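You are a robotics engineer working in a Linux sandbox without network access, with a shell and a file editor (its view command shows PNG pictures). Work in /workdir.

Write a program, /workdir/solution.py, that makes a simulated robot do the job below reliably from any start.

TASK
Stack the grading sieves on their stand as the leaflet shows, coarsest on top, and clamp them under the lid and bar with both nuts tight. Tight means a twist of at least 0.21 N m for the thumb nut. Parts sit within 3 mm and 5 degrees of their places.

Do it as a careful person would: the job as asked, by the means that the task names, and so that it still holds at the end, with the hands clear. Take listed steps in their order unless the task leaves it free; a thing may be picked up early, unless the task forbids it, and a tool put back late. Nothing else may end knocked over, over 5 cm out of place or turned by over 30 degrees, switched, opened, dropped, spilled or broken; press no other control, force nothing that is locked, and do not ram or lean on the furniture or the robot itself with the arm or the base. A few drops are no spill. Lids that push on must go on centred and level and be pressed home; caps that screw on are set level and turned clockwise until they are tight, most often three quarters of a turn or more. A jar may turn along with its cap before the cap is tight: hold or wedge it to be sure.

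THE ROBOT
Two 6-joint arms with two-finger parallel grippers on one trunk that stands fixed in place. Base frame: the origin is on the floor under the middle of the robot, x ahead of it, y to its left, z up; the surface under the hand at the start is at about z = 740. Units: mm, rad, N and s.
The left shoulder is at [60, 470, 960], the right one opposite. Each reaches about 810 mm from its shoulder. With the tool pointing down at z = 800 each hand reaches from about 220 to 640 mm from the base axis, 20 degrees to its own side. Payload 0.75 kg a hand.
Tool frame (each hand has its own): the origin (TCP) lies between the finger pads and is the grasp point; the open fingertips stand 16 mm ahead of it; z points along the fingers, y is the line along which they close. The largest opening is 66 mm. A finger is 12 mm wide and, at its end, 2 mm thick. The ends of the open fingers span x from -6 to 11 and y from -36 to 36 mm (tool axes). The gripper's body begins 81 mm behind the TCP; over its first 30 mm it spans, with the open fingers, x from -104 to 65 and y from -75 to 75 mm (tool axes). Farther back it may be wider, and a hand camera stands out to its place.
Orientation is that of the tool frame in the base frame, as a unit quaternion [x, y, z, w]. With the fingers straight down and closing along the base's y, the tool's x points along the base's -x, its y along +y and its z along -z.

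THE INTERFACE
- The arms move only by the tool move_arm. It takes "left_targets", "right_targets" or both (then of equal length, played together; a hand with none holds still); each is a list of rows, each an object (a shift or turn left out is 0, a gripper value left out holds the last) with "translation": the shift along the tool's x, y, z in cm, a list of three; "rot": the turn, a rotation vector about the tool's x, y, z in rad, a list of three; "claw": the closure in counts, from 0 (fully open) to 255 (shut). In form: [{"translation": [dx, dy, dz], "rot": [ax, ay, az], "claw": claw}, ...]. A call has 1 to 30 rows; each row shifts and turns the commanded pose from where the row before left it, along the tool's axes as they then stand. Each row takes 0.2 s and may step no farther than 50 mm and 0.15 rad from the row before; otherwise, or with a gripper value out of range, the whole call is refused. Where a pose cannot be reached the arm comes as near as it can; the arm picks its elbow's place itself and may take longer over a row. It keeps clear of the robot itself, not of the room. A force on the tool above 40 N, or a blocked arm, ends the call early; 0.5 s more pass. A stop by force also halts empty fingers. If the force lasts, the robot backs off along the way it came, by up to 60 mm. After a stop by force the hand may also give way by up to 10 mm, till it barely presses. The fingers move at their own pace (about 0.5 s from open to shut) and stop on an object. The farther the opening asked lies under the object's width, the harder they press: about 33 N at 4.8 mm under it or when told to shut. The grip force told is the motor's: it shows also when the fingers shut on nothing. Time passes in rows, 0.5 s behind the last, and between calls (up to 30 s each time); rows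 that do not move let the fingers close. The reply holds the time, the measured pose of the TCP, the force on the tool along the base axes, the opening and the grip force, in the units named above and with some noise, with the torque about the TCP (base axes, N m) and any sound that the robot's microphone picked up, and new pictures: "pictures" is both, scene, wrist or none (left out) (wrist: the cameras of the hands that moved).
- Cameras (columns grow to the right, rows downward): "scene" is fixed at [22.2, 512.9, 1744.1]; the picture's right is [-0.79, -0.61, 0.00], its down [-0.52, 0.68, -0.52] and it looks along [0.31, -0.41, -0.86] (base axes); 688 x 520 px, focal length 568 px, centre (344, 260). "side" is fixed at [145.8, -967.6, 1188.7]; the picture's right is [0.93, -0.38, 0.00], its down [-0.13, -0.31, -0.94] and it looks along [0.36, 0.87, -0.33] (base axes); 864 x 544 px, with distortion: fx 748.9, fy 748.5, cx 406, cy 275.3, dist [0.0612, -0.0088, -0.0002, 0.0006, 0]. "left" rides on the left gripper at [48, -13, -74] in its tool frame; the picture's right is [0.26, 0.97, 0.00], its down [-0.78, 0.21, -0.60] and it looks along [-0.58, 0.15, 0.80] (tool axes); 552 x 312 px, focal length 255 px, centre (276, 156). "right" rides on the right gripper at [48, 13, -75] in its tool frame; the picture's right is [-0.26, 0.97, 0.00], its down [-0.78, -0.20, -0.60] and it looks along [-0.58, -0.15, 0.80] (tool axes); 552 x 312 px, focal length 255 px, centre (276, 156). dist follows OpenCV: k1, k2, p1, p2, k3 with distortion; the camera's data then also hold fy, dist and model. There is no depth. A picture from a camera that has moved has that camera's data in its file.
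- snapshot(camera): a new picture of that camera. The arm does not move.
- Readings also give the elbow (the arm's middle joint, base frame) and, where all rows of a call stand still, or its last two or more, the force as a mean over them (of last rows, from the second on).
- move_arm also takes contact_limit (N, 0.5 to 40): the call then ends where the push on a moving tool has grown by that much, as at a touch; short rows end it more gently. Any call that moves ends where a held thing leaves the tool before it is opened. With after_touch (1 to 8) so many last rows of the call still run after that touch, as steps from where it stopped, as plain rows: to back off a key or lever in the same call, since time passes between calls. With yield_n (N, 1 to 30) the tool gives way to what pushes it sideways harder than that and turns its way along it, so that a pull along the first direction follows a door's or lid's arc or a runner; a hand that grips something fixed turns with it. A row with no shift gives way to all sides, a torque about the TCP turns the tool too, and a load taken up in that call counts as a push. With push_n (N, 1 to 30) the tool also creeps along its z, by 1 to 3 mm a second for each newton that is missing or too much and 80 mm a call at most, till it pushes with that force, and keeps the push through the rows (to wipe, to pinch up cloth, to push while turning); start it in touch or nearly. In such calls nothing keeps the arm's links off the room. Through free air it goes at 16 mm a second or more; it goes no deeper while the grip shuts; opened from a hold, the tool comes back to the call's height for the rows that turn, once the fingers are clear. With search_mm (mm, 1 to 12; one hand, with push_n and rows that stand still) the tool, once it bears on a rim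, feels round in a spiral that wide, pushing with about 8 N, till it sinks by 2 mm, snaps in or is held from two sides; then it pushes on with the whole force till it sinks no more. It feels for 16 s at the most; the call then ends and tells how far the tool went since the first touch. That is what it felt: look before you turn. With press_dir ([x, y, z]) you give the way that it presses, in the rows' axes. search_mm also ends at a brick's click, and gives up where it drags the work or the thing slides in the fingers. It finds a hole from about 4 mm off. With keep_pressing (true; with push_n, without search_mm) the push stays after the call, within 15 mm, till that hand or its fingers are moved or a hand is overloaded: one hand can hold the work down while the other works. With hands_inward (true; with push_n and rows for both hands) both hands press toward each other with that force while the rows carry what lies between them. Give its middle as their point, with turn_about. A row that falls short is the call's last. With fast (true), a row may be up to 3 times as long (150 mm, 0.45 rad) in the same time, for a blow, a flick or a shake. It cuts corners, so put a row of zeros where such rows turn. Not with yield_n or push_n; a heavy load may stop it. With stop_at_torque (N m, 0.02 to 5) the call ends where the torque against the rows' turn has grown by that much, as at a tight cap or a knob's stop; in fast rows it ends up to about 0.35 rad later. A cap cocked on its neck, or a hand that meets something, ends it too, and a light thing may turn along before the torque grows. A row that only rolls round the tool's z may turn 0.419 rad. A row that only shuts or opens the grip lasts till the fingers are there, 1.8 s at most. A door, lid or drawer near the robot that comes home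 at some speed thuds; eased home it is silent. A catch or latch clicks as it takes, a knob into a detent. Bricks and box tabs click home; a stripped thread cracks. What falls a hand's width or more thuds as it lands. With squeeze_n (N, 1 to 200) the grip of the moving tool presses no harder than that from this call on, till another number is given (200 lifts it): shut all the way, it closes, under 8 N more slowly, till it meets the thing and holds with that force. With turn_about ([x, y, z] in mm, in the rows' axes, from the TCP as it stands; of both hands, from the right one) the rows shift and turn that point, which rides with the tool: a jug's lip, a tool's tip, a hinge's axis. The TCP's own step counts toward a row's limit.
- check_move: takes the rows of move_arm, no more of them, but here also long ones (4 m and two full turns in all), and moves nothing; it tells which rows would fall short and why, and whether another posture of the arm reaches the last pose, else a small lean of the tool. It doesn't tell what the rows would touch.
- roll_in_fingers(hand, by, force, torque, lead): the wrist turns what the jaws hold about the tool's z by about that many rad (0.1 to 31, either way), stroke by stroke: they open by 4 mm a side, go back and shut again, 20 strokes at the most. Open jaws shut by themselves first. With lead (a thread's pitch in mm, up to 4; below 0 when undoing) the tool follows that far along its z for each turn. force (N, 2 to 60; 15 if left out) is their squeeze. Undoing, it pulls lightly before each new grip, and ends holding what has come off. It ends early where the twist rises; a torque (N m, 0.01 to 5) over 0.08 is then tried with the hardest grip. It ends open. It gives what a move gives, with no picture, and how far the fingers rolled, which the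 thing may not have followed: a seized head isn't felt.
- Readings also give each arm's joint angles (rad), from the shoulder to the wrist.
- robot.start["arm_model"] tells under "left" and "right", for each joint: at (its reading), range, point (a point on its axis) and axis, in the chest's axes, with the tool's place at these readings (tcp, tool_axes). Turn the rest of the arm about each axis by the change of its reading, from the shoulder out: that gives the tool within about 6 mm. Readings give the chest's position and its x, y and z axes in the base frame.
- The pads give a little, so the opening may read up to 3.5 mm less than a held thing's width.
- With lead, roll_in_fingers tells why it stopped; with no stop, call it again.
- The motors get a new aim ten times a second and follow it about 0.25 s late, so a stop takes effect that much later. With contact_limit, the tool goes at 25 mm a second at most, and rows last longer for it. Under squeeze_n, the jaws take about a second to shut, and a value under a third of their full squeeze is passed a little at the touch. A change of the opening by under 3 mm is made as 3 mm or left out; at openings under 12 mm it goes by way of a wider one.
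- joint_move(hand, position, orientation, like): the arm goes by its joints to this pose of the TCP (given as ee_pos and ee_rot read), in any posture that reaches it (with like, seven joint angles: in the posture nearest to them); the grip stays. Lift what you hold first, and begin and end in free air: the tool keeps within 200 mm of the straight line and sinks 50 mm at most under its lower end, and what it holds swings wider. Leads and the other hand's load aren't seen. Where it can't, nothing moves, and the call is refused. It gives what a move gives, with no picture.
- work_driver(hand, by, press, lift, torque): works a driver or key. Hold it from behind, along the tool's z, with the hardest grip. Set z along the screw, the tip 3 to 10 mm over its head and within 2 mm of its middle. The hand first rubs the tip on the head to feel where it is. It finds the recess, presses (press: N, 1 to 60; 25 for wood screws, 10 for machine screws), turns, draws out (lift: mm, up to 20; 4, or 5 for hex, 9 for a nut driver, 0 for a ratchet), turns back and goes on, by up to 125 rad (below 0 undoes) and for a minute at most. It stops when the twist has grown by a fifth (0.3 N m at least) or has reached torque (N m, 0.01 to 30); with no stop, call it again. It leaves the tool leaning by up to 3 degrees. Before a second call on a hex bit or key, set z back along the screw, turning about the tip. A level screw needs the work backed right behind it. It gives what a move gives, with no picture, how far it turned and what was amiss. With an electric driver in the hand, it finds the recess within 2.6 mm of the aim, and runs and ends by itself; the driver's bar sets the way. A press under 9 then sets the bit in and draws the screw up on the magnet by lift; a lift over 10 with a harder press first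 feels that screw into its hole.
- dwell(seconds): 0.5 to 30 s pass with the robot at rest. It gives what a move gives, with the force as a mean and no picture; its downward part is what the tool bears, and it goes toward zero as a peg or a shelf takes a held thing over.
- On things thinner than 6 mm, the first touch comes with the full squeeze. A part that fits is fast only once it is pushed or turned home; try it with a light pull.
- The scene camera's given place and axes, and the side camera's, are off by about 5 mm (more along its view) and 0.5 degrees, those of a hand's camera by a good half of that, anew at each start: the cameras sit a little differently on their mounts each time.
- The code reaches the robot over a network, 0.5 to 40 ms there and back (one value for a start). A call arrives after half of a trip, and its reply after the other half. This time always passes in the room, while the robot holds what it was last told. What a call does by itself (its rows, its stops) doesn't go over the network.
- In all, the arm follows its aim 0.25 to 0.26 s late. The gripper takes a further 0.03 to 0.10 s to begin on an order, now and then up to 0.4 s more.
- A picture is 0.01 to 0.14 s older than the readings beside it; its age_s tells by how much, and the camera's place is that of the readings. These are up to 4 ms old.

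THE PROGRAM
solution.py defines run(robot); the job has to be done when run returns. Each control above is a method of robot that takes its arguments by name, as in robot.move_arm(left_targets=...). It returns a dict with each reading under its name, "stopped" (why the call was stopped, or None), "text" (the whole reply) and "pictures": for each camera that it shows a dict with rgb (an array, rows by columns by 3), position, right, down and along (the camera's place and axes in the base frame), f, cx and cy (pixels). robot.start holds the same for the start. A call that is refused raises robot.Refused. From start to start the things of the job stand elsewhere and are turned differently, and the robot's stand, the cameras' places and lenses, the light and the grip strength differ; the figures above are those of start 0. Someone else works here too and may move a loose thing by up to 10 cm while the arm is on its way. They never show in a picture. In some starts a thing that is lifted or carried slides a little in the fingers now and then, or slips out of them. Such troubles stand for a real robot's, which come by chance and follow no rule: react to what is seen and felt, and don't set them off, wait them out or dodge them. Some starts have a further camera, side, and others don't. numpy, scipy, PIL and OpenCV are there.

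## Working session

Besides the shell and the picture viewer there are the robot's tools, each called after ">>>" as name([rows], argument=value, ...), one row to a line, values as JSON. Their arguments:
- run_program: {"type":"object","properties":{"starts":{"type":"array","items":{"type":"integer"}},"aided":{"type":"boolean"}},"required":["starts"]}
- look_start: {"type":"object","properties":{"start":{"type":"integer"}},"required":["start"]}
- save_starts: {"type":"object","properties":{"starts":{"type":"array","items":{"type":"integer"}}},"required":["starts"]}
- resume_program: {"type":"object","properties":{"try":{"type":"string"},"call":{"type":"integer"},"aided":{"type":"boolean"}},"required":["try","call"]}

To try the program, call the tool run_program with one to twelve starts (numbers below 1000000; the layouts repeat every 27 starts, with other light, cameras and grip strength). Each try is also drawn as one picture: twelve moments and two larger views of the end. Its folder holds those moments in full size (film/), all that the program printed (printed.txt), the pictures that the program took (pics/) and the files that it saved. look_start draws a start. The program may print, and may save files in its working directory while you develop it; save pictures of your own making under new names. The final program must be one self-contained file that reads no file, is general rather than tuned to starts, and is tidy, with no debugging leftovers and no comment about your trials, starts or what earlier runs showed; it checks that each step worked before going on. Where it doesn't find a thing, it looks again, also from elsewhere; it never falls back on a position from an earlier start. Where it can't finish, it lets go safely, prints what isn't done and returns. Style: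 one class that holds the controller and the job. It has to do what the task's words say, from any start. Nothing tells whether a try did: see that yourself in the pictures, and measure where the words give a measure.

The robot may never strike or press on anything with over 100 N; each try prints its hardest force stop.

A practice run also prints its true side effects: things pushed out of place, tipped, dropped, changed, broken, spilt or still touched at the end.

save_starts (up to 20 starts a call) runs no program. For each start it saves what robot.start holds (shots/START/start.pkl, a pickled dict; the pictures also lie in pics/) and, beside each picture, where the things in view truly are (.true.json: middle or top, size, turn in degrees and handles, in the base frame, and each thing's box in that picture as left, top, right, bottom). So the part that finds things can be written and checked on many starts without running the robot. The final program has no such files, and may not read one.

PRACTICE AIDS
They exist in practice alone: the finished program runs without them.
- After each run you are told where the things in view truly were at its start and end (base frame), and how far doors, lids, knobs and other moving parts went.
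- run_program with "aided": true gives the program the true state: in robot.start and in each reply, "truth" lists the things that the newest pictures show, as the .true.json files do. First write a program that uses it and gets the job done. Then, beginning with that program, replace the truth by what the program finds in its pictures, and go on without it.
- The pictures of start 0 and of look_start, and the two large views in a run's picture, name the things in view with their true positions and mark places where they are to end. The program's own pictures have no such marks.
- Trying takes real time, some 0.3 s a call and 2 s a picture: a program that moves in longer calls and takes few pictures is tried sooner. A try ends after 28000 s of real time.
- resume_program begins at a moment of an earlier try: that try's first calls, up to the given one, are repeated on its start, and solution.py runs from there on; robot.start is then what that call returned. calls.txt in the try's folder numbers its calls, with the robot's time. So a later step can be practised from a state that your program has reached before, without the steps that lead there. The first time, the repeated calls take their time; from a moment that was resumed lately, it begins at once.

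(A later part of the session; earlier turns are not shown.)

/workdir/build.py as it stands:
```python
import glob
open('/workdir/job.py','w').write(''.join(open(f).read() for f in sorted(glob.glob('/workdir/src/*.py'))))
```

```bash
cd /workdir; cat tools.py | head -40; ls shots | tr '\n' ' '; sed -n '/^def patches/,/^def /p;/^def bounds/,/^def /p' job.py; grep -l "000_left\|\.json" *.py
```

```text
import pickle, json, numpy as np, cv2
from PIL import Image
def load(n): return pickle.load(open(f'/workdir/shots/{n}/start.pkl','rb'))
def truth(n,c='scene'): return json.load(open(f'/workdir/shots/{n}/pics/000_{c}.true.json'))['things']
def save(name,rgb): Image.fromarray(np.ascontiguousarray(rgb).astype(np.uint8)).save(f'/workdir/v/{name}.png')
def up(rgb,k,interp=cv2.INTER_CUBIC): return cv2.resize(rgb,None,fx=k,fy=k,interpolation=interp)
def grid(ims,cols):
    h=max(i.shape[0] for i in ims); w=max(i.shape[1] for i in ims)
    rows=(len(ims)+cols-1)//cols
    out=np.zeros((rows*h,cols*w,3),np.uint8)
    for k,i in enumerate(ims):
        r,c=divmod(k,cols); out[r*h:r*h+i.shape[0],c*w:c*w+i.shape[1]]=i
    return out
def label(im,t):
    im=np.ascontiguousarray(im); cv2.putText(im,str(t),(4,18),0,0.6,(255,0,255),2); return im
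def runlog(name): return pickle.load(open(f'/workdir/runs/{name}/log.pkl','rb'))
0 1 10 11 12 13 14 15 16 17 18 19 2 20 21 22 23 24 25 26 27 28 281 29 3 30 31 32 33 34 35 36 37 38 39 4 5 6 7 8 9 def patches(mask, least_area):
    """A mask's large patches, each as a mask of its own."""
    labels = ndimage.label(ndimage.binary_opening(mask, iterations=4))[0]
    return [labels == index + 1 for index in np.flatnonzero(np.bincount(labels.ravel())[1:] * CELL ** 2 > least_area)]


def bounds(mask):
def bounds(mask):
    """The smallest rectangle round a mask, as a prism."""
    middle, size, angle = cv2.minAreaRect(np.float32([GRID_X[mask], GRID_Y[mask]]).T.copy())
    return prism(middle, 0, 0, np.array(size) / 2 + CELL / 2, angle * DEG)


class SieveStacker:
    """Sees the table, moves the arms and does the job. A step that fails raises RuntimeError."""

    def __init__(self, robot):
        self.robot, self.now = robot, robot.start
        self.arms = [self.new_arm('left', -1), self.new_arm('right', 1)]
        self.stand = self.new_part('stand', 'stand')
        self.layers = [self.new_part('pan', 'pan')] + [self.new_part('sieve', name) for name in SIEVES]
        self.layers += [self.new_part('lid', 'lid'), self.new_part('bar', 'bar')]
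        self.nuts = [self.new_part('nut', name) for name in ('first nut', 'second nut')]
        self.parts = self.layers + self.nuts
        self.held = None            # the part in a hand and its pose in that tool's frame
        self.active = self.arms[0]  # the arm whose turn it is
        self.observer = None        # the arm whose camera last measured the stack
        self.room = None            # the table, the boards and what stands on them
        self.gains, self.sightings = {}, []

    def new_arm(self, name, sign):
        arm = SimpleNamespace(name=name, sign=sign, shoulder=np.array([60.0, -470.0 * sign, 960.0]),
                              error=np.zeros(12), sense=np.zeros(6), offset=None, parked=False, unsure=True)
        arm.aim, arm.sent = self.reading(arm), self.read_pose(arm)
        tcp, tool = forward(arm, arm.aim)
        eye, axes = camera_pose(self.now['pictures'][name])
        arm.mount = tool.T @ (eye - tcp), tool.T @ axes
        return arm

    @staticmethod
    def new_part(kind, name):
        return SimpleNamespace(kind=kind, name=name, place=None, axes=np.eye(3), mark=None,
                               lost=False, relays=0, seated=False, side=0, tight=False)

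    # ----- readings -----

    def reading(self, arm):
        return np.array(self.now[arm.name + '_joint angles'])[DRIVEN]

    def read_pose(self, arm):
        return np.array(self.now[arm.name + '_ee_pos']), Rotation.from_quat(self.now[arm.name + '_ee_rot']).as_matrix()

    def opening(self, arm):
        return self.now[arm.name + '_width']

    def joints(self, arm):
        """The joint angles with their zero errors taken out."""
        return self.reading(arm) + arm.error[:6]

    def pose(self, arm):
        return forward(arm, self.joints(arm))

    # ----- moving -----

    def send(self, arm, rows, **options):
        """Play rows on one arm; False if they were cut short."""
        for first in range(0, len(rows), 30):
            self.now = self.robot.move_arm(**{arm.name + '_targets': rows[first:first + 30]}, **options)
            if self.now['stopped'] or 'out of reach' in self.now['text']:
                arm.aim, arm.sent, arm.sense, arm.unsure = self.reading(arm), self.read_pose(arm), np.zeros(6), True
                if self.held and 'left the tool' in (self.now['stopped'] or ''):
                    self.lose()
                return False
        return True

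    def resume(self, arm):
        """Make the robot's commanded pose the one that the rows are reckoned from, if that is in doubt."""
        if arm.unsure:
            arm.unsure = False
            self.now = self.robot.joint_move(hand=arm.name, position=list(arm.sent[0]), like=list(np.insert(arm.aim, 2, 0)),
                                             orientation=list(Rotation.from_matrix(arm.sent[1]).as_quat()))

    def drive(self, arm, aims, step=40.0, **options):
        """Command a run of joint angles, as rows no longer than step."""
        rows = []
        for aim in aims:
            places, axes = forward(arm, np.linspace(arm.aim, aim, 13))
            shift = np.linalg.norm(np.diff(places, axis=0), axis=1).max()
            swing = np.linalg.norm(to_vector(axes[:-1].transpose(0, 2, 1) @ axes[1:]), axis=1).max()
            count = int(12 * max(shift / step, swing / 0.135)) + 1
            for place, tool in zip(*forward(arm, np.linspace(arm.aim, aim, count + 1)[1:])):
                rows.append({'translation': list(arm.sent[1].T @ (place - arm.sent[0]) / 10),
                             'rot': list(to_vector(arm.sent[1].T @ tool))})
                arm.sent = place, tool
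            arm.aim = aim
        return self.send(arm, rows, **options)

    @staticmethod
    def load(arm, joints):
        """How much each joint's sag and friction grow with the arm's reach."""
        return np.array([1, apart(links(arm, joints)[2][3], arm.shoulder) / 500, 1, 1, 1, 1])

    def move(self, arm, path, step=40.0, **options):
        """Go through true joint angles, aiming each joint ahead by its sag and friction."""
        aims, last = [], self.joints(arm)
        for joints in path:
            if joints is None:
                raise RuntimeError(f'the {arm.name} arm cannot reach that far')
            sense = np.where(abs(joints - last) > 0.003, np.sign(joints - last), arm.sense)
            if (sense != arm.sense).any():
                aims.append(last - arm.error[:6] + (sense * PLAY - SAG) * self.load(arm, last))
            aims.append(joints - arm.error[:6] + (sense * PLAY - SAG) * self.load(arm, joints))
            arm.sense, last = sense, joints
        arm.parked = False
        return self.drive(arm, aims, step, **options)

    def slide(self, arm, place, axes, step=15.0, **options):
        """Go to a pose in a straight line."""
        start, tool = self.pose(arm)
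        swing, roll = to_vector(axes @ tool.T), self.joints(arm)[3]
        shares = np.linspace(0, 1, int(np.linalg.norm(place - start) / 30) + 2)[1:]
        path = [inverse(arm, start + share * (place - start), from_vector(share * swing) @ tool, roll) for share in shares]
        return self.move(arm, path, step, **options)

    def nudge(self, arm, change, **options):
        """Turn joints by small angles, taking up the play of those that reverse."""
        sense = np.where(change != 0, np.sign(change), arm.sense)
        play = 0.7 * (sense - arm.sense) * PLAY * self.load(arm, arm.aim)
        arm.sense = sense
        return self.drive(arm, [arm.aim + change + play], 15.0, **options)

    def relax(self, arm):
        """Aim at where the arm stands, so that it neither pushes nor creeps."""
        aim, arm.sense = self.reading(arm) - SAG * self.load(arm, arm.aim), np.zeros(6)
        if arm.unsure:
            arm.aim, arm.sent = aim, forward(arm, aim)
            self.resume(arm)
        else:
            self.drive(arm, [aim])

    def settle(self, arm, place, axes, across=1.0, height=2.0, point=np.zeros(3), yaw=0.03, tries=6):
        """Bring a point of the tool to its place within these limits, moving as few of the sticky joints as will do."""
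        weights = np.array([1 / across, 1 / across, 1 / height, 50, 50, 1.4 / yaw])
        for _ in range(tries):
            tcp, tool = self.pose(arm)
            miss = np.r_[place + axes @ point - tcp - tool @ point, to_vector(axes @ tool.T)] * weights
            if np.hypot(*miss[:2]) < 1 and abs(miss[2]) < 1 and abs(miss[3:]).max() < 1.4:
                return True
            rows = jacobian(arm, self.joints(arm), tcp + tool @ point) * weights[:, None]
            choices = []
            for choice in range(1, 64):
                used = rows * (choice >> np.arange(6) & 1)
                change = np.linalg.solve(used.T @ used + np.eye(6), used.T @ miss)
                jitter = used * np.array([2, 3, 3, 3, 3, 2]) / 1000
                choices.append((((used @ change - miss) ** 2).sum() + (jitter ** 2).sum(), change))
            change = min(choices, key=lambda choice: choice[0])[1]
            if not self.nudge(arm, change * min(1, 0.06 / max(abs(change).max(), 1e-6))):
                break
        return False

    def poise(self, arm, place, axes, across, height, tries=6):
        """Settle at a pose and relax there, ready to grip; anew if the arm sinks or jumps as it relaxes."""
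        for _ in range(3):
            self.settle(arm, place, axes, across, height, tries=tries)
            settled = self.pose(arm)[0]
            self.relax(arm)
            if np.linalg.norm(self.pose(arm)[0] - settled) < 2.5:
                break

    def fine_moves(self, arm):
        """The joint changes that shift the held part by 1 mm along x, y and z; the level ones by the finer joints alone."""
        rows = jacobian(arm, self.joints(arm), self.held_pose().place)
        fine = np.linalg.pinv(rows * np.c_[[1, 1, 0.3, 30, 30, 150]] * FINE)
        return np.array([fine[:, 0] * FINE, fine[:, 1] * FINE, np.linalg.pinv(rows)[:, 2]])

    def sway(self, arm, shift):
        """Move the held part sideways by a few millimetres at most."""
        self.nudge(arm, unit(shift) * min(np.linalg.norm(shift), 4) @ self.fine_moves(arm))

    def feel(self, arm, width):
        """Press down lightly and let the robot feel round for a hole."""
        self.send(arm, [STILL] * 2, push_n=5, search_mm=width, press_dir=list(-self.pose(arm)[1][2]))
        arm.unsure = True
        self.relax(arm)

    def roll(self, arm, angle, pace, **options):
        """Turn the tool about its own axis, clockwise as seen from the wrist; False if it was stopped."""
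        count, aim = int(abs(angle) / pace) + 1, arm.aim
        arm.aim, arm.sent = aim + [0, 0, 0, 0, 0, arm.sign * angle], (arm.sent[0], arm.sent[1] @ turn(2, angle))
        if self.send(arm, [{'rot': [0, 0, angle / count]}] * count, **options):
            return True
        self.drive(arm, [np.r_[aim[:5], arm.aim[5]]])
        return False

    def set_fingers(self, arm, width):
        """Open the fingers to about this width, or shut them; gives the opening that results."""
        self.send(arm, [{'claw': int(np.clip(255 * (1 - width / 66), 0, 255))}, STILL])
        return self.opening(arm)

    def look(self, arm):
        self.send(arm, [STILL], pictures='wrist')
        return self.develop(self.now, arm.name)

    def overlook(self):
        return self.develop(self.robot.snapshot(camera='scene'), 'scene')

    @staticmethod
    def posture(arm, bearing, reach, height, yaw=0, lean=0, bank=0):
        """Joint angles for a pose told from the shoulder, its angles in degrees toward the robot's middle."""
        place = arm.shoulder * [1, 1, 0] + reach * level(arm.sign * bearing * DEG) + height * UP
        return inverse(arm, place, pointing(arm.sign * (bearing + yaw) * DEG, lean * DEG, arm.sign * bank * DEG))

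    def park(self, arm):
        if not arm.parked:
            self.travel(arm, self.posture(arm, 15, 250, 1040))
            arm.parked = arm.unsure = True

    def take_turn(self, arm):
        """Get the other arm out of this one's way."""
        for other in self.arms:
            if other is not arm:
                self.park(other)
        self.active = arm

    # ----- pictures -----

    def develop(self, reply, camera):
        """Turn a camera's picture into a view: balanced colours, colour labels and the fingers' mask."""
        picture = reply['pictures'][camera]
        rgb = cv2.GaussianBlur(picture['rgb'].astype(np.float32), (0, 0), 0.6)
        rgb *= self.white_balance(camera, rgb)
        view = SimpleNamespace(rgb=rgb, focal=picture['f'], arm=None,
                               centre=np.array([picture['cx'], picture['cy']]) - 0.5,
                               free=np.pad(np.ones(np.array(rgb.shape[:2]) - 6, np.uint8), 3))
        smooth = cv2.GaussianBlur(chroma(rgb), (0, 0), 0.5)
        view.label = np.uint8(np.linalg.norm(smooth[..., None, :] - np.float32(list(PAINTS.values())), axis=-1).argmin(-1))
        view.eye, view.axes = camera_pose(picture)
        for arm in self.arms:
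            if arm.name == camera:
                view.arm, view.joints, view.width = arm, self.reading(arm), self.opening(arm)
                self.aim_view(view)
                self.mask_fingers(view)
        return view

    def white_balance(self, camera, rgb):
        """The gains that give the table top its known colour, kept as a running median for each camera."""
        pixels = rgb[::3, ::3].reshape(-1, 3)
        pixels = pixels[(pixels[:, 1] > 45) & (pixels[:, 1] < 230)]
        ratios = pixels / pixels[:, 1:2]
        ratios = ratios[(ratios[:, 0] < 0.87) & (ratios[:, 2] < 0.93)]
        mode, near = TABLE_RGB, []
        for reach in (0.14, 0.1, 0.06, 0.06):
            near = ratios[np.linalg.norm(ratios - mode, axis=1) < reach]
            mode = np.median(near, 0) if len(near) else mode
        gains = self.gains.setdefault(camera, [])
        if len(near) > 300:
            gains.append(TABLE_RGB / mode)
        return np.float32(np.median(gains, 0) if gains else np.ones(3))

    def aim_view(self, view):
        """Place a hand's view by the present calibration."""
        arm = view.arm
        view.tcp, view.tool = forward(arm, view.joints + arm.error[:6])
        view.eye = view.tcp + view.tool @ (arm.mount[0] + arm.error[6:9])
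        view.axes = view.tool @ from_vector(arm.error[9:]) @ arm.mount[1]

    def mask_fingers(self, view):
        covered = np.zeros_like(view.free)
        for side in (1, -1):
            corners = finger(view.width, side)
            points = (corners[:, None] + np.linspace(0, 1, 25)[:, None, None, None] * (corners - corners[:, None]))
            pixels, depth = self.project(view, view.tcp + points.reshape(-1, 3) @ view.tool.T)
            cv2.fillConvexPoly(covered, cv2.convexHull(np.int32(pixels[depth > 8])), 1)
        dark = (view.label == LABELS.index('grey')) | (view.rgb.max(-1) < 45)
< truncated lines 291-1296 >
...2) for yaw in (-0.035, 0, 0.035)]
            if fit := self.best_sight([view], studs, guesses, (3, 3, 1, 0.002, 0.002, 0.025), 0.6):
                seen.append((fit.share, fit.place - top.place, heading(fit.axes[:, 0])))
                if fit.share > 0.76:
                    break
        if not seen:
            stand.lost = True
            raise RuntimeError('the studs are not at their places')
        _, offset, yaw = max(seen, key=lambda measure: measure[0])
        stand.place, stand.axes = np.r_[(top.place + offset)[:2], stand.place[2]], turn(2, yaw)

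    def see_support(self, part, plan):
        """Measure what a part is to rest on with the empty hand, last from where that hand will bring the part."""
        arm, support, stand = plan.arm, self.support(part), self.stand
        self.take_turn(arm)
        self.set_fingers(arm, 66)
        self.hand_over(arm)
        before, axis = support.place, stand.place
        if part.kind == 'nut':
            view = self.look_at(arm, support.place)
            self.see_top(view, support)
            self.see_bar([view], [0])
        elif part.kind in ('lid', 'bar'):
            self.see_studs(arm, support)
            plan.axes = stand.axes @ turn(2, np.pi * (stand.axes[:, 0] @ plan.axes[:, 0] < 0))
        self.enter(arm, *self.grip_pose(arm, part, self.seat(part) + (DEPTH[part.kind] + 30) * UP, plan.axes, plan.lean))
        view = self.look(arm)
        self.leave(arm)
        if part.kind == 'nut':
            self.see_tip(view, part)
        else:
            self.see_top(view, support)
        if arm.offset is None:
            arm.offset, self.observer = support.place - before + (self.observer.offset if self.observer else 0), arm
        elif part.kind == 'sieve' and apart(support.place, before) < 6:
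            lean = (support.place - axis) * [1, 1, 0]
            stand.place = np.r_[axis[:2], stand.place[2]] + unit(lean) * max(np.linalg.norm(lean) - 3, 0)

    def bring(self, part, axes):
        """Carry the held part to just over its seat."""
        arm, mouth = self.held.arm, self.seat(part) + DEPTH[part.kind] * UP
        tcp, tool = self.tool_for(mouth + 25 * UP, axes)
        aside = 85 * self.way_out(arm, tcp)
        self.go(arm, tcp + aside, tool)
        self.check_hold()
        if not self.held.seen:
            raise RuntimeError(f'it is unclear how the {part.name} sits in the fingers')
        self.slide(arm, *self.tool_for(mouth + 20 * UP, axes))
        self.slide(arm, *self.tool_for(mouth + 6 * UP, axes), 8.0)

    def true_up(self, tries):
        """Sway the held part toward the stand's axis; the sieves under it follow within their play."""
        for _ in range(tries):
            if apart(self.held_pose().place, self.stand.place) > 0.8:
                self.sway(self.held.arm, (self.stand.place - self.held_pose().place) * [1, 1, 0])

    def nest(self, part, axes, offset):
        """Lower the held part into its support, trying a little aside where it catches."""
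        arm, seat = self.held.arm, self.seat(part)
        mouth = seat + DEPTH[part.kind] * UP
        for attempt in range(8):
            self.check_hold()
            self.align(mouth + offset + 4 * UP, axes, 0.9)
            self.slide(arm, *self.tool_for(seat + offset - 2 * UP, axes), 4.0)
            self.check_hold()
            over, low_side = self.misfit(part, self.held_pose(), seat)
            if over < CAUGHT[part.kind]:
                return self.true_up({'pan': 0, 'sieve': 1, 'lid': 2}[part.kind])
            hinted = np.linalg.norm(low_side) > 0.9 and attempt < 3
            offset = offset + 2 * low_side if hinted else 2 * (1 + attempt // 5) * level(2.4 * attempt)
            self.slide(arm, *self.tool_for(mouth + offset + 6 * UP, axes), 8.0)
        raise RuntimeError(f'the {part.name} does not go into its seat')

    def slip_on(self, part, axes):
        """Lower the held bar or nut over the studs, feeling round for them if it stops on their tips."""
        arm, seat = self.held.arm, self.seat(part)
        mouth = seat + DEPTH[part.kind] * UP
        back = unit((arm.shoulder - seat if part.kind == 'nut' else self.pose(arm)[1][:, 0]) * [1, 1, 0])
        probe, search, slack = (7, 2.5, 1) if part.kind == 'nut' else (10, 4, 3)
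        self.check_hold()
        for aside in np.outer((0.5, 2.5, -1.5), back):
            if not self.held.seen:
                break
            self.align(mouth + aside + 4 * UP, axes, 0.9)
            self.slide(arm, *self.tool_for(mouth + aside - probe * UP, axes), 4.0)
            self.check_hold()
            if self.misfit(part, self.held_pose(), mouth)[0] < -3:
                self.slide(arm, *self.tool_for(np.r_[self.held_pose().place[:2], seat[2] - 2], axes), 4.0)
            else:
                self.feel(arm, search)
            self.check_hold()
            pose = self.held_pose()
            if self.held.seen and self.sits(part, pose, slack):
                return
            tcp, tool = self.pose(arm)
            self.slide(arm, tcp + (mouth[2] + 16 - pose.place[2]) * UP, tool, 6.0)
            self.slide(arm, *self.tool_for(mouth + 7 * UP, axes), 8.0)
        raise RuntimeError(f'the {part.name} does not go over the stud')

    def release(self, part):
        """Let go of a part on the stack, and see whether it sits."""
        fit = self.sight_lying(self.let_go(), part, part)
        if fit is None:
            raise RuntimeError(f'the {part.name} is not at its place')
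        part.place, part.axes, part.seated = fit.place, fit.axes, self.sits(part, fit)
        if part.seated:
            part.place, part.axes = np.r_[fit.place[:2], self.seat(part)[2]], turn(2, heading(fit.axes[:, 0]))
            if part.kind == 'bar':
                self.turn_stand(fit.axes)

    def centre(self, part, plan):
        """Draw a seated sieve or lid, without pressing on it, till it lies midway between the posts."""
        for limit in {'sieve': [2.2], 'lid': [1.0, 1.3, 1.6]}.get(part.kind, ()):
            if part.seated and apart(part.place, self.stand.place) > limit:
                self.grasp(part, plan, 0)
                self.true_up(4)
                self.release(part)

    def check_lid(self, lid, plan):
        """Measure the seated lid against both studs, and centre it anew while it is off."""
        arm = plan.arm
        for limit in (1.5, 1.7, 1.9, 2.1):
            self.leave(arm)
            self.set_fingers(arm, 66)
            self.see_studs(arm, lid)
            if apart(lid.place, self.stand.place) < limit:
                break
            self.set_fingers(arm, OPENING['lid'])
            tcp, tool = self.grip_pose(arm, lid, lid.place, lid.axes, plan.lean)
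            self.enter(arm, tcp + 35 * unit(UP - tool[:, 2]), tool)
            self.see_top(self.look(arm), lid)
            self.centre(lid, plan)
            if not lid.seated:
                break

    def plan_mount(self, part):
        """A way to take a part and seat it, after moving it nearer if need be."""
        arm = self.nearest_arm(self.seat(part))
        arms = [arm] if part.kind == 'nut' else self.arms
        for relays in range(4):
            plan = self.plan(part, self.seat(part), self.stand.axes, arms, STEEPEST[part.kind])
            if plan and plan.strain < 7 + 4 * relays and not self.on_stand(part.place):
                return plan
            if not (self.shift(part, arm, worth=50) or self.make_room(part, arm) or self.shift(part, arm)):
                break
        raise RuntimeError(f'no arm can bring the {part.name} to its place')

    def mount(self, part):
        """Take a part, set it on the stack and see that it sits."""
        plan, offset = self.plan_mount(part), np.zeros(3)
        self.see_support(part, plan)
        self.take(part, plan)
        self.bring(part, plan.axes)
        for _ in range(3):
            if part.kind in ('bar', 'nut'):
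                self.slip_on(part, plan.axes)
            else:
                self.nest(part, plan.axes, offset)
            self.release(part)
            self.centre(part, plan)
            if part.seated and part.kind == 'lid':
                self.check_lid(part, plan)
            if part.seated:
                return self.leave(plan.arm)
            offset = offset + 1.5 * self.misfit(part, part, self.seat(part))[1]
            self.grasp(part, plan, DEPTH[part.kind] + 4)
        raise RuntimeError(f'the {part.name} does not stay in its seat')

    # ----- clamping -----

    def over_nut(self, arm, nut, rise):
        """Joint angles for an upright hand round a nut, with the wrist wound back."""
        place = np.r_[nut.place[:2], (nut.place[2] + self.layers[-1].place[2] + BAR[2]) / 2 + 21.5 + rise]
        joints = inverse(arm, place, pointing(heading(place - arm.shoulder)))
        if joints is None:
            raise RuntimeError(f'the {nut.name} is out of reach')
        return np.r_[joints[:5], -arm.sign * STROKE / 2]

    def see_nut(self, arm, nut):
        view = self.look(arm)
        fits = [self.sight(view, nut, nut, (shift, shift, shift, 0.01, 0.01, 0.1), least=0.2) for shift in (1.5, 3)]
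        fit = max(filter(None, fits), key=lambda fit: fit.share, default=None)
        if fit is None:
            self.stand.lost = True
            raise RuntimeError(f'the {nut.name} is not on its stud')
        self.shift_stack((fit.place - nut.place) * [1, 1, 0])
        nut.place = fit.place

    def centre_camera(self, arm, nut):
        """Take out the camera's sideways error, by which a nut seems to move when the wrist turns half round."""
        places = []
        for angle in (np.pi, -np.pi):
            self.roll(arm, angle, 0.4)
            self.see_nut(arm, nut)
            places.append(nut.place)
        error = (places[1] - places[0]) / 2 * [1, 1, 0]
        arm.error[6:9] -= self.pose(arm)[1].T @ error
        self.shift_stack(-error)

    def stroke(self, arm, nut, angle, pace, torque):
        """Grip a nut, turn it, let go and wind back; True if it resisted with this torque."""
        self.poise(arm, *forward(arm, self.over_nut(arm, nut, 0)), 1.0, 2.5, tries=12)
        if self.set_fingers(arm, 0) < GRIPPED['nut']:
            raise RuntimeError(f'the fingers missed the {nut.name}')
        start = arm.aim[5]
        resisted = not self.roll(arm, angle, pace, stop_at_torque=torque) and self.opening(arm) > 2 * NUT_RADIUS - 3.5
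        self.set_fingers(arm, OPENING['nut'])
        self.see_nut(arm, nut)
        if apart(nut.place, self.pose(arm)[0]) > 7:
            raise RuntimeError(f'the {nut.name} has moved out of the middle of the hand')
        self.roll(arm, arm.sign * (start - arm.aim[5]), 0.4)
        return resisted

    def tighten(self, nut):
        """Run a nut down in long strokes, then tighten it in short slow ones, in which the fingers cannot slide off."""
        arm = self.nearest_arm(nut.place)
        self.take_turn(arm)
        self.set_fingers(arm, OPENING['nut'])
        self.hand_over(arm)
        self.travel(arm, self.over_nut(arm, nut, 22))
        self.see_nut(arm, nut)
        self.move(arm, [self.over_nut(arm, nut, rise) for rise in (20, 0)], 8.0)
        self.centre_camera(arm, nut)
        for _ in range(18):
            if self.stroke(arm, nut, STROKE, 0.2, SNUG) and self.stroke(arm, nut, 0.4, 0.04, TIGHT):
                nut.tight = nut.place[2] < self.layers[-1].place[2] + BAR[2] + 4
                break
        self.move(arm, [self.over_nut(arm, nut, 24)], 15.0)
        if not nut.tight:
            raise RuntimeError(f'the {nut.name} does not run down tight')

    def clamp(self):
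        """Put on and tighten the nuts, first the one that is harder to reach, as the stand may shift meanwhile."""
        first, second = self.nuts
        if not first.seated:
            first.side = self.stud_for(first, self.stand.place, heading(self.stand.axes[:, 0]))
        second.side = -first.side
        for nut in sorted(self.nuts, key=lambda nut: -min(apart(self.seat(nut), arm.shoulder) for arm in self.arms)):
            if not nut.seated:
                self.mount(nut)
            if not nut.tight:
                self.tighten(nut)

    # ----- the job -----

    def carry_on(self):
        """Do whatever is still to do, in order."""
        if self.room is None:
            self.survey()
        if self.stand.lost or self.stand.place is None:
            self.find_stack()
        for part in self.parts:
            if part.lost:
                self.find(part)
        if not self.layers[0].seated:
            self.draw_stand()
        for part in self.parts:
            if part.place is None:
                self.find(part)
            if not part.seated and part.kind != 'nut':
                self.mount(part)
        self.clamp()

    def recover(self):
        """Get the hand empty and clear after a step has failed."""
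        arm = self.active
        if not self.held:
            self.set_fingers(arm, min(self.opening(arm) + 25, 66))
        if self.gaps(arm, self.joints(arm), self.obstacles(), self.opening(arm), self.held).min() < 20:
            self.back_off(arm)
        self.leave(arm)
        if self.held:
            self.set_aside()

    def put_down(self):
        """Lower a part that is still in the hand onto whatever lies under it, and let go."""
        if self.held:
            pose, prisms = self.held_pose(), np.reshape(self.obstacles(), (-1, 7))
            under = prism_gap(pose.place + hull(self.held.part) @ pose.axes.T, prisms).min(0) < 0
            height = prisms[under, 2].max(initial=self.surface(pose.place))
            self.slide(self.held.arm, *self.tool_for(np.r_[pose.place[:2], min(height, pose.place[2])], pose.axes), 8.0)
            self.let_go()

    @staticmethod
    def attempt(step):
        """Do a step; gives the setback that ended it, if any."""
        try:
            step()
        except Exception as trouble:
            print('Setback:', trouble)
            return str(trouble)

    def work(self):
        """Do the job, taking it up again after each setback that has not come too often; leave the hands empty and clear."""
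        setbacks = [self.attempt(self.carry_on)]
        while setbacks[-1] is not None and len(setbacks) < 25 and setbacks.count(setbacks[-1]) < 5:
            setback = self.attempt(self.recover)
            setbacks.append(setback if self.held else self.attempt(self.carry_on))
        if setbacks[-1] is not None:
            self.attempt(self.recover)
            self.attempt(self.put_down)
        for arm in self.arms:
            self.attempt(lambda: self.park(arm))
        undone = [f'the {part.name} is not in place' for part in self.parts if not part.seated]
        undone += [f'the {nut.name} is not tight' for nut in self.nuts if not nut.tight]
        print('Not done: ' + '; '.join(undone) if undone else 'The sieves are stacked and clamped.')


def run(robot):
t68.py
tools.py
```

```bash
cd /workdir; ls; cat vt.py; ls runs/036_start281 runs/036_start281/pics; cat runs/036_start281/printed.txt
```

```text
__pycache__
build.py
cal9.pkl
cal9b.pkl
dev.py
dev_solution.py
e1.py
e2.py
e3.py
ed.py
exp_body.py
exp_stroke.py
exp_survey.py
f1.txt
f2.txt
f3.txt
fake.py
film.py
fit0.py
fk
job.py
off.py
p1.py
p2.py
p3.py
p4.py
p5.py
p6.py
p7.py
pics
rec.py
rel.py
runs
shots
solution.py
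solution_033.py
solution_035.py
solution_036.py
src
src_022
src_025
src_026
src_027
src_028
src_030
src_031
src_032
src_033
src_034
src_035
src_036
start0
sv.py
t1.py
t10.py
t11.py
t12.py
t13.py
t14.py
t15.py
t16.py
t17.py
t18.py
t2.py
t21.py
t22.py
t23.py
t24.py
t25.py
t26.py
t27.py
t28.py
t29.py
t3.py
t30.py
t31.py
t32.py
t33.py
t34.py
t35.py
t36.py
t37.py
t38.py
t39.py
t4.py
t40.py
t41.py
t42.py
t43.py
t44.py
t45.py
t46.py
t47.py
t48.py
t49.py
t5.py
t50.py
t51.py
t52.py
t53.py
t54.py
t55.py
t56.py
t57.py
t58.py
t59.py
t6.py
t60.py
t61.py
t62.py
t63.py
t64.py
t65.py
t66.py
t67.py
t68.py
t69.py
t7.py
t70.py
t71.py
t72.py
t73.py
t74.py
t75.py
t76.py
t77.py
t8.py
t9.py
tools.py
tr.sh
v
vt.py
"vision test bench"
import rec, tools, time, sys
from tools import save, grid, label, up
exec(open('/workdir/build.py').read()); exec(compile(open('/workdir/job.py').read(),'/workdir/job.py','exec')); np.set_printoptions(suppress=True,precision=1,linewidth=200)
V=lambda start: SieveStacker(SimpleNamespace(start=start))
COL=np.array([[40,90,60],[220,180,130],[128,128,128],[150,60,200],[40,80,230],[0,220,0],[240,220,0],[255,130,0],[230,0,0]],'u1')
def views_of(run):
    L=rec.read(run); v=V(L[0][2]); out=[]
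    for n,k,r in L:
        if 'left_width' in r: v.now=r
        for c in r['pictures']:
            if c!='side': w=v.develop(r,c); w.name=c; out.append(w)
    T={(t['name'],tuple(t['centre'])):t for n,k,r in L for t in r.get('truth',[])}
    return v,out,list(T.values())
def overlay(v,view,part,pose,im,k,col=(255,0,255)):
    for t,o in outlines(part,pose.axes.T@(view.eye-pose.place)):
        for u in (v.project(view,o[:,0]@pose.axes.T+pose.place)[0]+.5)*k-.5:
            if abs(u).max()<5000: cv2.circle(im,tuple(int(round(a)) for a in u),0 if k<2 else 1,col,-1)
HALF=dict(sieve=14.5,pan=14.5,lid=12.5,bar=5,nut=8,stand=114.5)
def error(T,part):
    if part.place is None: return None
    c=part.place+HALF[part.kind]*(part.axes[:,2] if part.kind!='stand' else UP)
    T=[t for t in T if t['name'].split()[-1]==part.kind]
    if not T: return None
    t=min(T,key=lambda t:apart(t['centre'],c)); return c-t['centre'],t
def roomimage(v):
    r=v.room; im=np.zeros(r.inside.shape+(3,),'u1'); im[r.inside>0]=(40,90,60); im[r.on_board>0]=(220,180,130); im[r.taken]//=2; im[...,2]=np.where(r.height>0,(r.height-740).clip(0,255),im[...,2]); im[r.walls<0]=(90,0,0)
    cells=np.dstack([GRID_X,GRID_Y])
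    for p in v.things(): im[prism_gap(cells,footprint(p))[...,0]<0]=COL[LABELS.index(p.name)] if p.kind=='sieve' else (255,255,255) if p.kind!='nut' else (255,0,255)
    return im[::-1,::-1]
runs/036_start281:
calls.txt
film
film.png
pics
printed.txt
solution.py

runs/036_start281/pics:
000_left.json
000_left.png
000_right.json
000_right.png
000_scene.json
000_scene.png
000_side.json
000_side.png
006_left.json
006_left.png
009_left.json
009_left.png
011_left.json
011_left.png
014_left.json
014_left.png
016_left.json
016_left.png
019_left.json
019_left.png
022_left.json
022_left.png
024_left.json
024_left.png
027_left.json
027_left.png
029_left.json
029_left.png
034_right.json
034_right.png
037_right.json
037_right.png
039_right.json
039_right.png
042_right.json
042_right.png
044_right.json
044_right.png
047_right.json
047_right.png
050_right.json
050_right.png
052_right.json
052_right.png
055_right.json
055_right.png
057_right.json
057_right.png
058_scene.json
058_scene.png
064_left.json
064_left.png
067_left.json
067_left.png
079_left.json
079_left.png
082_left.json
082_left.png
087_left.json
087_left.png
091_left.json
091_left.png
109_left.json
109_left.png
112_left.json
112_left.png
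131_left.json
131_left.png
134_left.json
134_left.png
147_left.json
147_left.png
Setback: no arm can bring the pan to its place
Setback: no arm can bring the pan to its place
Setback: no arm can bring the pan to its place
Setback: no arm can bring the pan to its place
Setback: no arm can bring the pan to its place
Not done: the pan is not in place; the purple is not in place; the blue is not in place; the green is not in place; the yellow is not in place; the orange is not in place; the red is not in place; the lid is not in place; the bar is not in place; the first nut is not in place; the second nut is not in place; the first nut is not tight; the second nut is not tight
```

```bash
cd /workdir; grep -n "def " src/d_vision.py src/e_plan.py src/h_job.py src/g_stand.py; cat t77.py
```

```text
src/d_vision.py:4:    def develop(self, reply, camera):
src/d_vision.py:22:    def white_balance(self, camera, rgb):
src/d_vision.py:37:    def aim_view(self, view):
src/d_vision.py:44:    def mask_fingers(self, view):
src/d_vision.py:56:    def project(view, points):
src/d_vision.py:60:    def visible(self, view, points):
src/d_vision.py:66:    def plan_view(self, views, height, paints):
src/d_vision.py:81:    def candidates(self, part, views, near=None, reach=130):
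src/d_vision.py:116:    def edges(self, view, part, place, axes, window):
src/d_vision.py:149:    def likeliest_move(edges, spread):
src/d_vision.py:162:    def fit(self, view, part, guess, spread):
src/d_vision.py:190:    def remember(self, part, fit):
src/d_vision.py:199:    def calibrate(self):
src/d_vision.py:234:    def sight(self, view, part, guess, spread=(5, 5, 4, 0.08, 0.08, 0.06), least=0.3):
src/d_vision.py:250:    def sight_lying(self, view, part, guess, least=0.2):
src/d_vision.py:265:    def best_sight(self, views, part, guesses, spread, least):
src/d_vision.py:269:    def hunt(self, views, part, reach, least=0.25):
src/d_vision.py:277:    def locate(self, part, views, near=None):
src/d_vision.py:293:    def accept(self, part, fits, anew=False):
src/d_vision.py:304:    def rest_mark(self, part):
src/d_vision.py:313:    def sweep(self, arm):
src/d_vision.py:322:    def survey(self):
src/d_vision.py:330:    def understand(self, views, fixed):
src/e_plan.py:4:    def map_room(self, views):
src/e_plan.py:31:    def surface(self, place, radius=0.0):
src/e_plan.py:36:    def things(self):
src/e_plan.py:41:    def posts(self, stand=None):
src/e_plan.py:45:    def on_stand(self, place):
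src/e_plan.py:48:    def obstacles(self, but=()):
src/e_plan.py:54:    def gaps(self, arm, joints, prisms, width, carried=None):
src/e_plan.py:77:    def lifted(arm, joints, height, back=0):
src/e_plan.py:85:    def travel(self, arm, goal):
src/e_plan.py:115:    def go(self, arm, place, axes):
src/e_plan.py:118:    def strain(self, arm, place, axes, prisms, width, least_pitch=0.2):
src/e_plan.py:131:    def pad(arm, part):
src/e_plan.py:136:    def grip_pose(self, arm, part, place, axes, lean):
src/e_plan.py:141:    def scrape(self, part, place, axes, tcp, tool):
src/e_plan.py:149:    def way_out(self, arm, place):
src/e_plan.py:156:    def best_grip(self, arm, part, place, axes, lean, foreseen=()):
src/e_plan.py:174:    def plan(self, part, place, axes, arms, steepest=np.inf):
src/h_job.py:4:    def support(self, part):
src/h_job.py:9:    def seat(self, part):
src/h_job.py:14:    def misfit(self, part, pose, seat):
src/h_job.py:19:    def sits(self, part, pose, slack=1):
src/h_job.py:25:    def shift_stack(self, by):
src/h_job.py:29:    def hand_over(self, arm):
src/h_job.py:35:    def turn_stand(self, axes):
src/h_job.py:43:    def see_top(self, view, top):
src/h_job.py:53:    def see_bar(self, views, yaws):
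src/h_job.py:61:    def see_tip(self, view, nut):
src/h_job.py:69:    def find_stack(self):
src/h_job.py:94:    def stud_postures(self, arm):
src/h_job.py:104:    def see_studs(self, arm, top):
src/h_job.py:123:    def see_support(self, part, plan):
src/h_job.py:150:    def bring(self, part, axes):
src/h_job.py:162:    def true_up(self, tries):
src/h_job.py:168:    def nest(self, part, axes, offset):
src/h_job.py:185:    def slip_on(self, part, axes):
src/h_job.py:211:    def release(self, part):
src/h_job.py:222:    def centre(self, part, plan):
src/h_job.py:230:    def check_lid(self, lid, plan):
src/h_job.py:247:    def plan_mount(self, part):
src/h_job.py:259:    def mount(self, part):
src/h_job.py:282:    def over_nut(self, arm, nut, rise):
src/h_job.py:290:    def see_nut(self, arm, nut):
src/h_job.py:300:    def centre_camera(self, arm, nut):
src/h_job.py:311:    def stroke(self, arm, nut, angle, pace, torque):
src/h_job.py:325:    def tighten(self, nut):
src/h_job.py:343:    def clamp(self):
src/h_job.py:357:    def carry_on(self):
src/h_job.py:375:    def recover(self):
src/h_job.py:386:    def put_down(self):
src/h_job.py:396:    def attempt(step):
src/h_job.py:404:    def work(self):
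src/h_job.py:420:def run(robot):
src/g_stand.py:4:    def overreach(self, place, yaw):
src/g_stand.py:9:    def awkwardness(self, place, yaw):
src/g_stand.py:17:    def margin(distances, place, yaw):
src/g_stand.py:22:    def pinch_pose(self, arm, post, skew, back=0.0):
src/g_stand.py:27:    def pulls_after(self, last, least):
src/g_stand.py:43:    def choose_pinch(self, pull):
src/g_stand.py:57:    def plan_pulls(self):
src/g_stand.py:80:    def see_stand(self, arm):
src/g_stand.py:92:    def pinched(self, arm):
src/g_stand.py:97:    def pull(self, pull):
src/g_stand.py:121:    def stud_for(self, nut, place, yaw):
src/g_stand.py:130:    def seating_arm(self, part, place, yaw):
src/g_stand.py:137:    def make_way(self, pulls):
src/g_stand.py:157:    def draw_stand(self):
from t74 import *
f=Fake(11); P={p.name:p for p in f.parts}
put(P['yellow'],380,299,f); f.stand.place=np.array([446,127,740.]); f.stand.axes=turn(2,-130*DEG)
p=P['pan']; print(p.place,[f.onward(a,p,p.place,p.axes) for a in f.arms])
print(f.plan(p,f.seat(p),f.stand.axes,f.arms,STEEPEST['pan']))
print(f.best_shift(p,f.arms[0])[:2])
try: f.carry_on()
except Exception as e: print('!!',repr(e))
print(*f.log)
```

```bash
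cd /workdir; sed -n 1,80p src/d_vision.py; sed -n 313,365p src/d_vision.py; sed -n 1,53p src/e_plan.py; cat runs/036_start281/pics/034_right.json; grep -n -A12 "^PAINTS" src/*.py
```

```text
    # ----- pictures -----

    def develop(self, reply, camera):
        """Turn a camera's picture into a view: balanced colours, colour labels and the fingers' mask."""
        picture = reply['pictures'][camera]
        rgb = cv2.GaussianBlur(picture['rgb'].astype(np.float32), (0, 0), 0.6)
        rgb *= self.white_balance(camera, rgb)
        view = SimpleNamespace(rgb=rgb, focal=picture['f'], arm=None,
                               centre=np.array([picture['cx'], picture['cy']]) - 0.5,
                               free=np.pad(np.ones(np.array(rgb.shape[:2]) - 6, np.uint8), 3))
        smooth = cv2.GaussianBlur(chroma(rgb), (0, 0), 0.5)
        view.label = np.uint8(np.linalg.norm(smooth[..., None, :] - np.float32(list(PAINTS.values())), axis=-1).argmin(-1))
        view.eye, view.axes = camera_pose(picture)
        for arm in self.arms:
            if arm.name == camera:
                view.arm, view.joints, view.width = arm, self.reading(arm), self.opening(arm)
                self.aim_view(view)
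                self.mask_fingers(view)
        return view

    def white_balance(self, camera, rgb):
        """The gains that give the table top its known colour, kept as a running median for each camera."""
        pixels = rgb[::3, ::3].reshape(-1, 3)
        pixels = pixels[(pixels[:, 1] > 45) & (pixels[:, 1] < 230)]
        ratios = pixels / pixels[:, 1:2]
        ratios = ratios[(ratios[:, 0] < 0.87) & (ratios[:, 2] < 0.93)]
        mode, near = TABLE_RGB, []
        for reach in (0.14, 0.1, 0.06, 0.06):
            near = ratios[np.linalg.norm(ratios - mode, axis=1) < reach]
            mode = np.median(near, 0) if len(near) else mode
        gains = self.gains.setdefault(camera, [])
        if len(near) > 300:
            gains.append(TABLE_RGB / mode)
        return np.float32(np.median(gains, 0) if gains else np.ones(3))

    def aim_view(self, view):
        """Place a hand's view by the present calibration."""
        arm = view.arm
        view.tcp, view.tool = forward(arm, view.joints + arm.error[:6])
        view.eye = view.tcp + view.tool @ (arm.mount[0] + arm.error[6:9])
        view.axes = view.tool @ from_vector(arm.error[9:]) @ arm.mount[1]

    def mask_fingers(self, view):
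        covered = np.zeros_like(view.free)
        for side in (1, -1):
            corners = finger(view.width, side)
            points = (corners[:, None] + np.linspace(0, 1, 25)[:, None, None, None] * (corners - corners[:, None]))
            pixels, depth = self.project(view, view.tcp + points.reshape(-1, 3) @ view.tool.T)
            cv2.fillConvexPoly(covered, cv2.convexHull(np.int32(pixels[depth > 8])), 1)
        dark = (view.label == LABELS.index('grey')) | (view.rgb.max(-1) < 45)
        view.free &= 1 - cv2.dilate(cv2.dilate(covered, np.ones((15, 15))) & dark | cv2.erode(covered, np.ones((15, 15))),
                                    np.ones((5, 5)))

    @staticmethod
    def project(view, points):
        seen = (points - view.eye) @ view.axes
        return seen[..., :2] / np.maximum(seen[..., 2:], 1) * view.focal + view.centre, seen[..., 2]

    def visible(self, view, points):
        pixels, depth = self.project(view, points)
        return (depth > 20) & (sample(view.free, np.clip(pixels, -5, 5000)) > 0)

    # ----- finding things in plan views -----

    def plan_view(self, views, height, paints):
        """The share of each group of paints at each cell of a level plane, and how well the cell was seen."""
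        points = np.dstack([GRID_X, GRID_Y, np.full(GRID_X.shape, height)]).astype(np.float32)
        shares, seen = np.zeros((len(paints),) + GRID_X.shape, np.float32), np.zeros(GRID_X.shape, np.float32)
        for view in views:
            pixels, depth = self.project(view, points)
            pixels = np.clip(pixels, -5, 5000).astype(np.float32)
            label = cv2.remap((view.label + 1) * view.free, pixels, None, cv2.INTER_NEAREST)
            steep = (view.eye[2] - height) / np.linalg.norm(points - view.eye, axis=-1)
            weight = np.where((label > 0) & (depth > 20) & (steep > 0.45), steep ** 6, 0)
            seen += weight
            for share, group in zip(shares, paints):
                share += weight * np.isin(label, [LABELS.index(paint) + 1 for paint in group])
        return shares / np.maximum(seen, 1e-6), seen

    def sweep(self, arm):
        """Views of the table from all over an arm's side."""
        self.take_turn(arm)
        views = []
        for pose in SURVEY:
            self.travel(arm, self.posture(arm, *pose))
            views.append(self.look(arm))
        return views

    def survey(self):
        """Calibrate the arms on the sieves, then find everything and map the room."""
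        for arm in self.arms:
            self.move(arm, [self.lifted(arm, self.joints(arm), 1035), self.posture(arm, 15, 250, 1040)])
            arm.parked = True
        views = [view for arm in self.arms for view in self.sweep(arm)]
        self.understand(views, [self.overlook()])

    def understand(self, views, fixed):
        for part in self.layers[1:7]:
            fits = [self.sight(view, part, guess, (8, 8, 12, 0.08, 0.08, 0.01)) for view in views
                    if (view.label == LABELS.index(part.name)).sum() > 150 for guess in self.candidates(part, [view])[:1]]
            fits = [fit for fit in fits if fit]
            if fits:
                point = np.median([fit.middle for fit in fits], 0)
                part.mark = SimpleNamespace(point=point, height=BOARD - 1 + MIDDLE['sieve'], doubt=3.0)
                for fit in fits:
                    self.remember(part, fit)
        for _ in range(2):
            self.calibrate()
            self.sightings = []
            for view in views:
                self.aim_view(view)
            for part in [self.stand] + self.parts:
                part.place = None
            for part in [self.stand] + self.parts:
                self.locate(part, views) or self.locate(part, fixed)
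            self.map_room(views + fixed)
        self.calibrate()
        for part in self.things():
            part.place = part.mark.point - MIDDLE[part.kind] * part.axes[:, 2]

    # ----- the room -----

    def map_room(self, views):
        """Work out the table top, the boards on it, and the height of what stands there besides the parts."""
        (table, board), seen = self.plan_view(views, (TABLE + BOARD) / 2, [['table'], ['board']])
        cells = np.dstack([GRID_X, GRID_Y])
        bare = table + board > 0.5
        tops = patches(table > 0.6, 60000)
        if not tops:
            raise RuntimeError('the table is not in view')
        inside = -prism_gap(cells, bounds(np.any(tops, 0)))[..., 0]
        boards = [bounds(patch) for patch in patches((board > 0.5) & (inside > 0), 15000)]
        on_board = -prism_gap(cells, boards).min(-1, initial=999)
        known = prism_gap(cells, [footprint(part) for part in self.things()]).min(-1) < 25
        strange = ndimage.binary_opening((seen > 0) & ~bare & ~known & (inside > 10), iterations=6)
        # The leaflet rises from its front edge; so may anything else that hides the table.
        depth = np.zeros(GRID_X.shape)
        for row in range(1, len(depth)):
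            depth[row] = (depth[row - 1] + CELL) * strange[row]
        front = GRID_X[inside > 0].min()
        self.room = SimpleNamespace(
            inside=inside, on_board=on_board, taken=strange | (seen == 0),
            bare=np.minimum(np.minimum(inside + OVERHANG, -on_board), ndimage.distance_transform_edt(~strange) * CELL),
            height=ndimage.maximum_filter(np.where(strange, TABLE + np.minimum(1.7 * depth + 10, 270), 0), 11),
            walls=np.where(GRID_X > front + 150, inside, inside[int((front + 150 - GRID_X[0, 0]) / CELL)]))
        bar = self.layers[-1]
        if bar.place is not None:
            self.room.taken |= prism_gap(cells, footprint(bar))[..., 0] < 10

    def surface(self, place, radius=0.0):
        if self.room is None:
            return (TABLE + BOARD) / 2
        return BOARD if at_cells(self.room.on_board, place) > -radius else TABLE

    def things(self):
        """All that rests at a known place."""
        return [part for part in [self.stand] + self.parts
                if part.place is not None and not (self.held and self.held.part is part)]

    def posts(self, stand=None):
        stand = stand or self.stand
        return [stand.place + side * POST * stand.axes[:, 0] for side in (1, -1)]

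    def on_stand(self, place):
        return self.stand.place is not None and prism_gap(place, footprint(self.stand))[0] < 0

    def obstacles(self, but=()):
        prisms = [footprint(part) for part in self.things() if not any(part is other for other in but)]
        if self.stand.place is not None:
            prisms += [prism(post, TABLE + top, radius) for post in self.posts() for top, radius in ((COLLAR, 7), (STUD, 4))]
        return prisms

{"position": [269.2, -384.0, 1121.6], "right": [0.4925, 0.8694, -0.0389], "down": [0.7832, -0.4233, 0.4554], "along": [0.3794, -0.2548, -0.8894], "f": 255.0, "cx": 276.0, "cy": 156.0, "age_s": 0.033}src/b_shapes.py:4:PAINTS = {
src/b_shapes.py-5-    'table': (-0.165, 0.17), 'board': (0.30, 0.20), 'grey': (0.01, 0.01),
src/b_shapes.py-6-    'purple': (-0.01, -0.48), 'blue': (-0.44, -0.41), 'green': (-0.28, 0.46),
src/b_shapes.py-7-    'yellow': (0.53, 0.58), 'orange': (0.71, 0.31), 'red': (0.80, 0.05),
src/b_shapes.py-8-}
src/b_shapes.py-9-LABELS = list(PAINTS)
src/b_shapes.py-10-TABLE_RGB = np.array([0.735, 1.0, 0.80])
src/b_shapes.py-11-SIEVES = ['purple', 'blue', 'green', 'yellow', 'orange', 'red']     # finest to coarsest
src/b_shapes.py-12-
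src/b_shapes.py-13-# The things, each measured from the middle of its foot.
src/b_shapes.py-14-TABLE, BOARD = 740.0, 748.0
src/b_shapes.py-15-RADIUS, BORE, RIM, LEDGE, SKIRT = 49.1, 46.2, 29.0, 9.7, 7.0
src/b_shapes.py-16-PITCH = RIM - SKIRT
```

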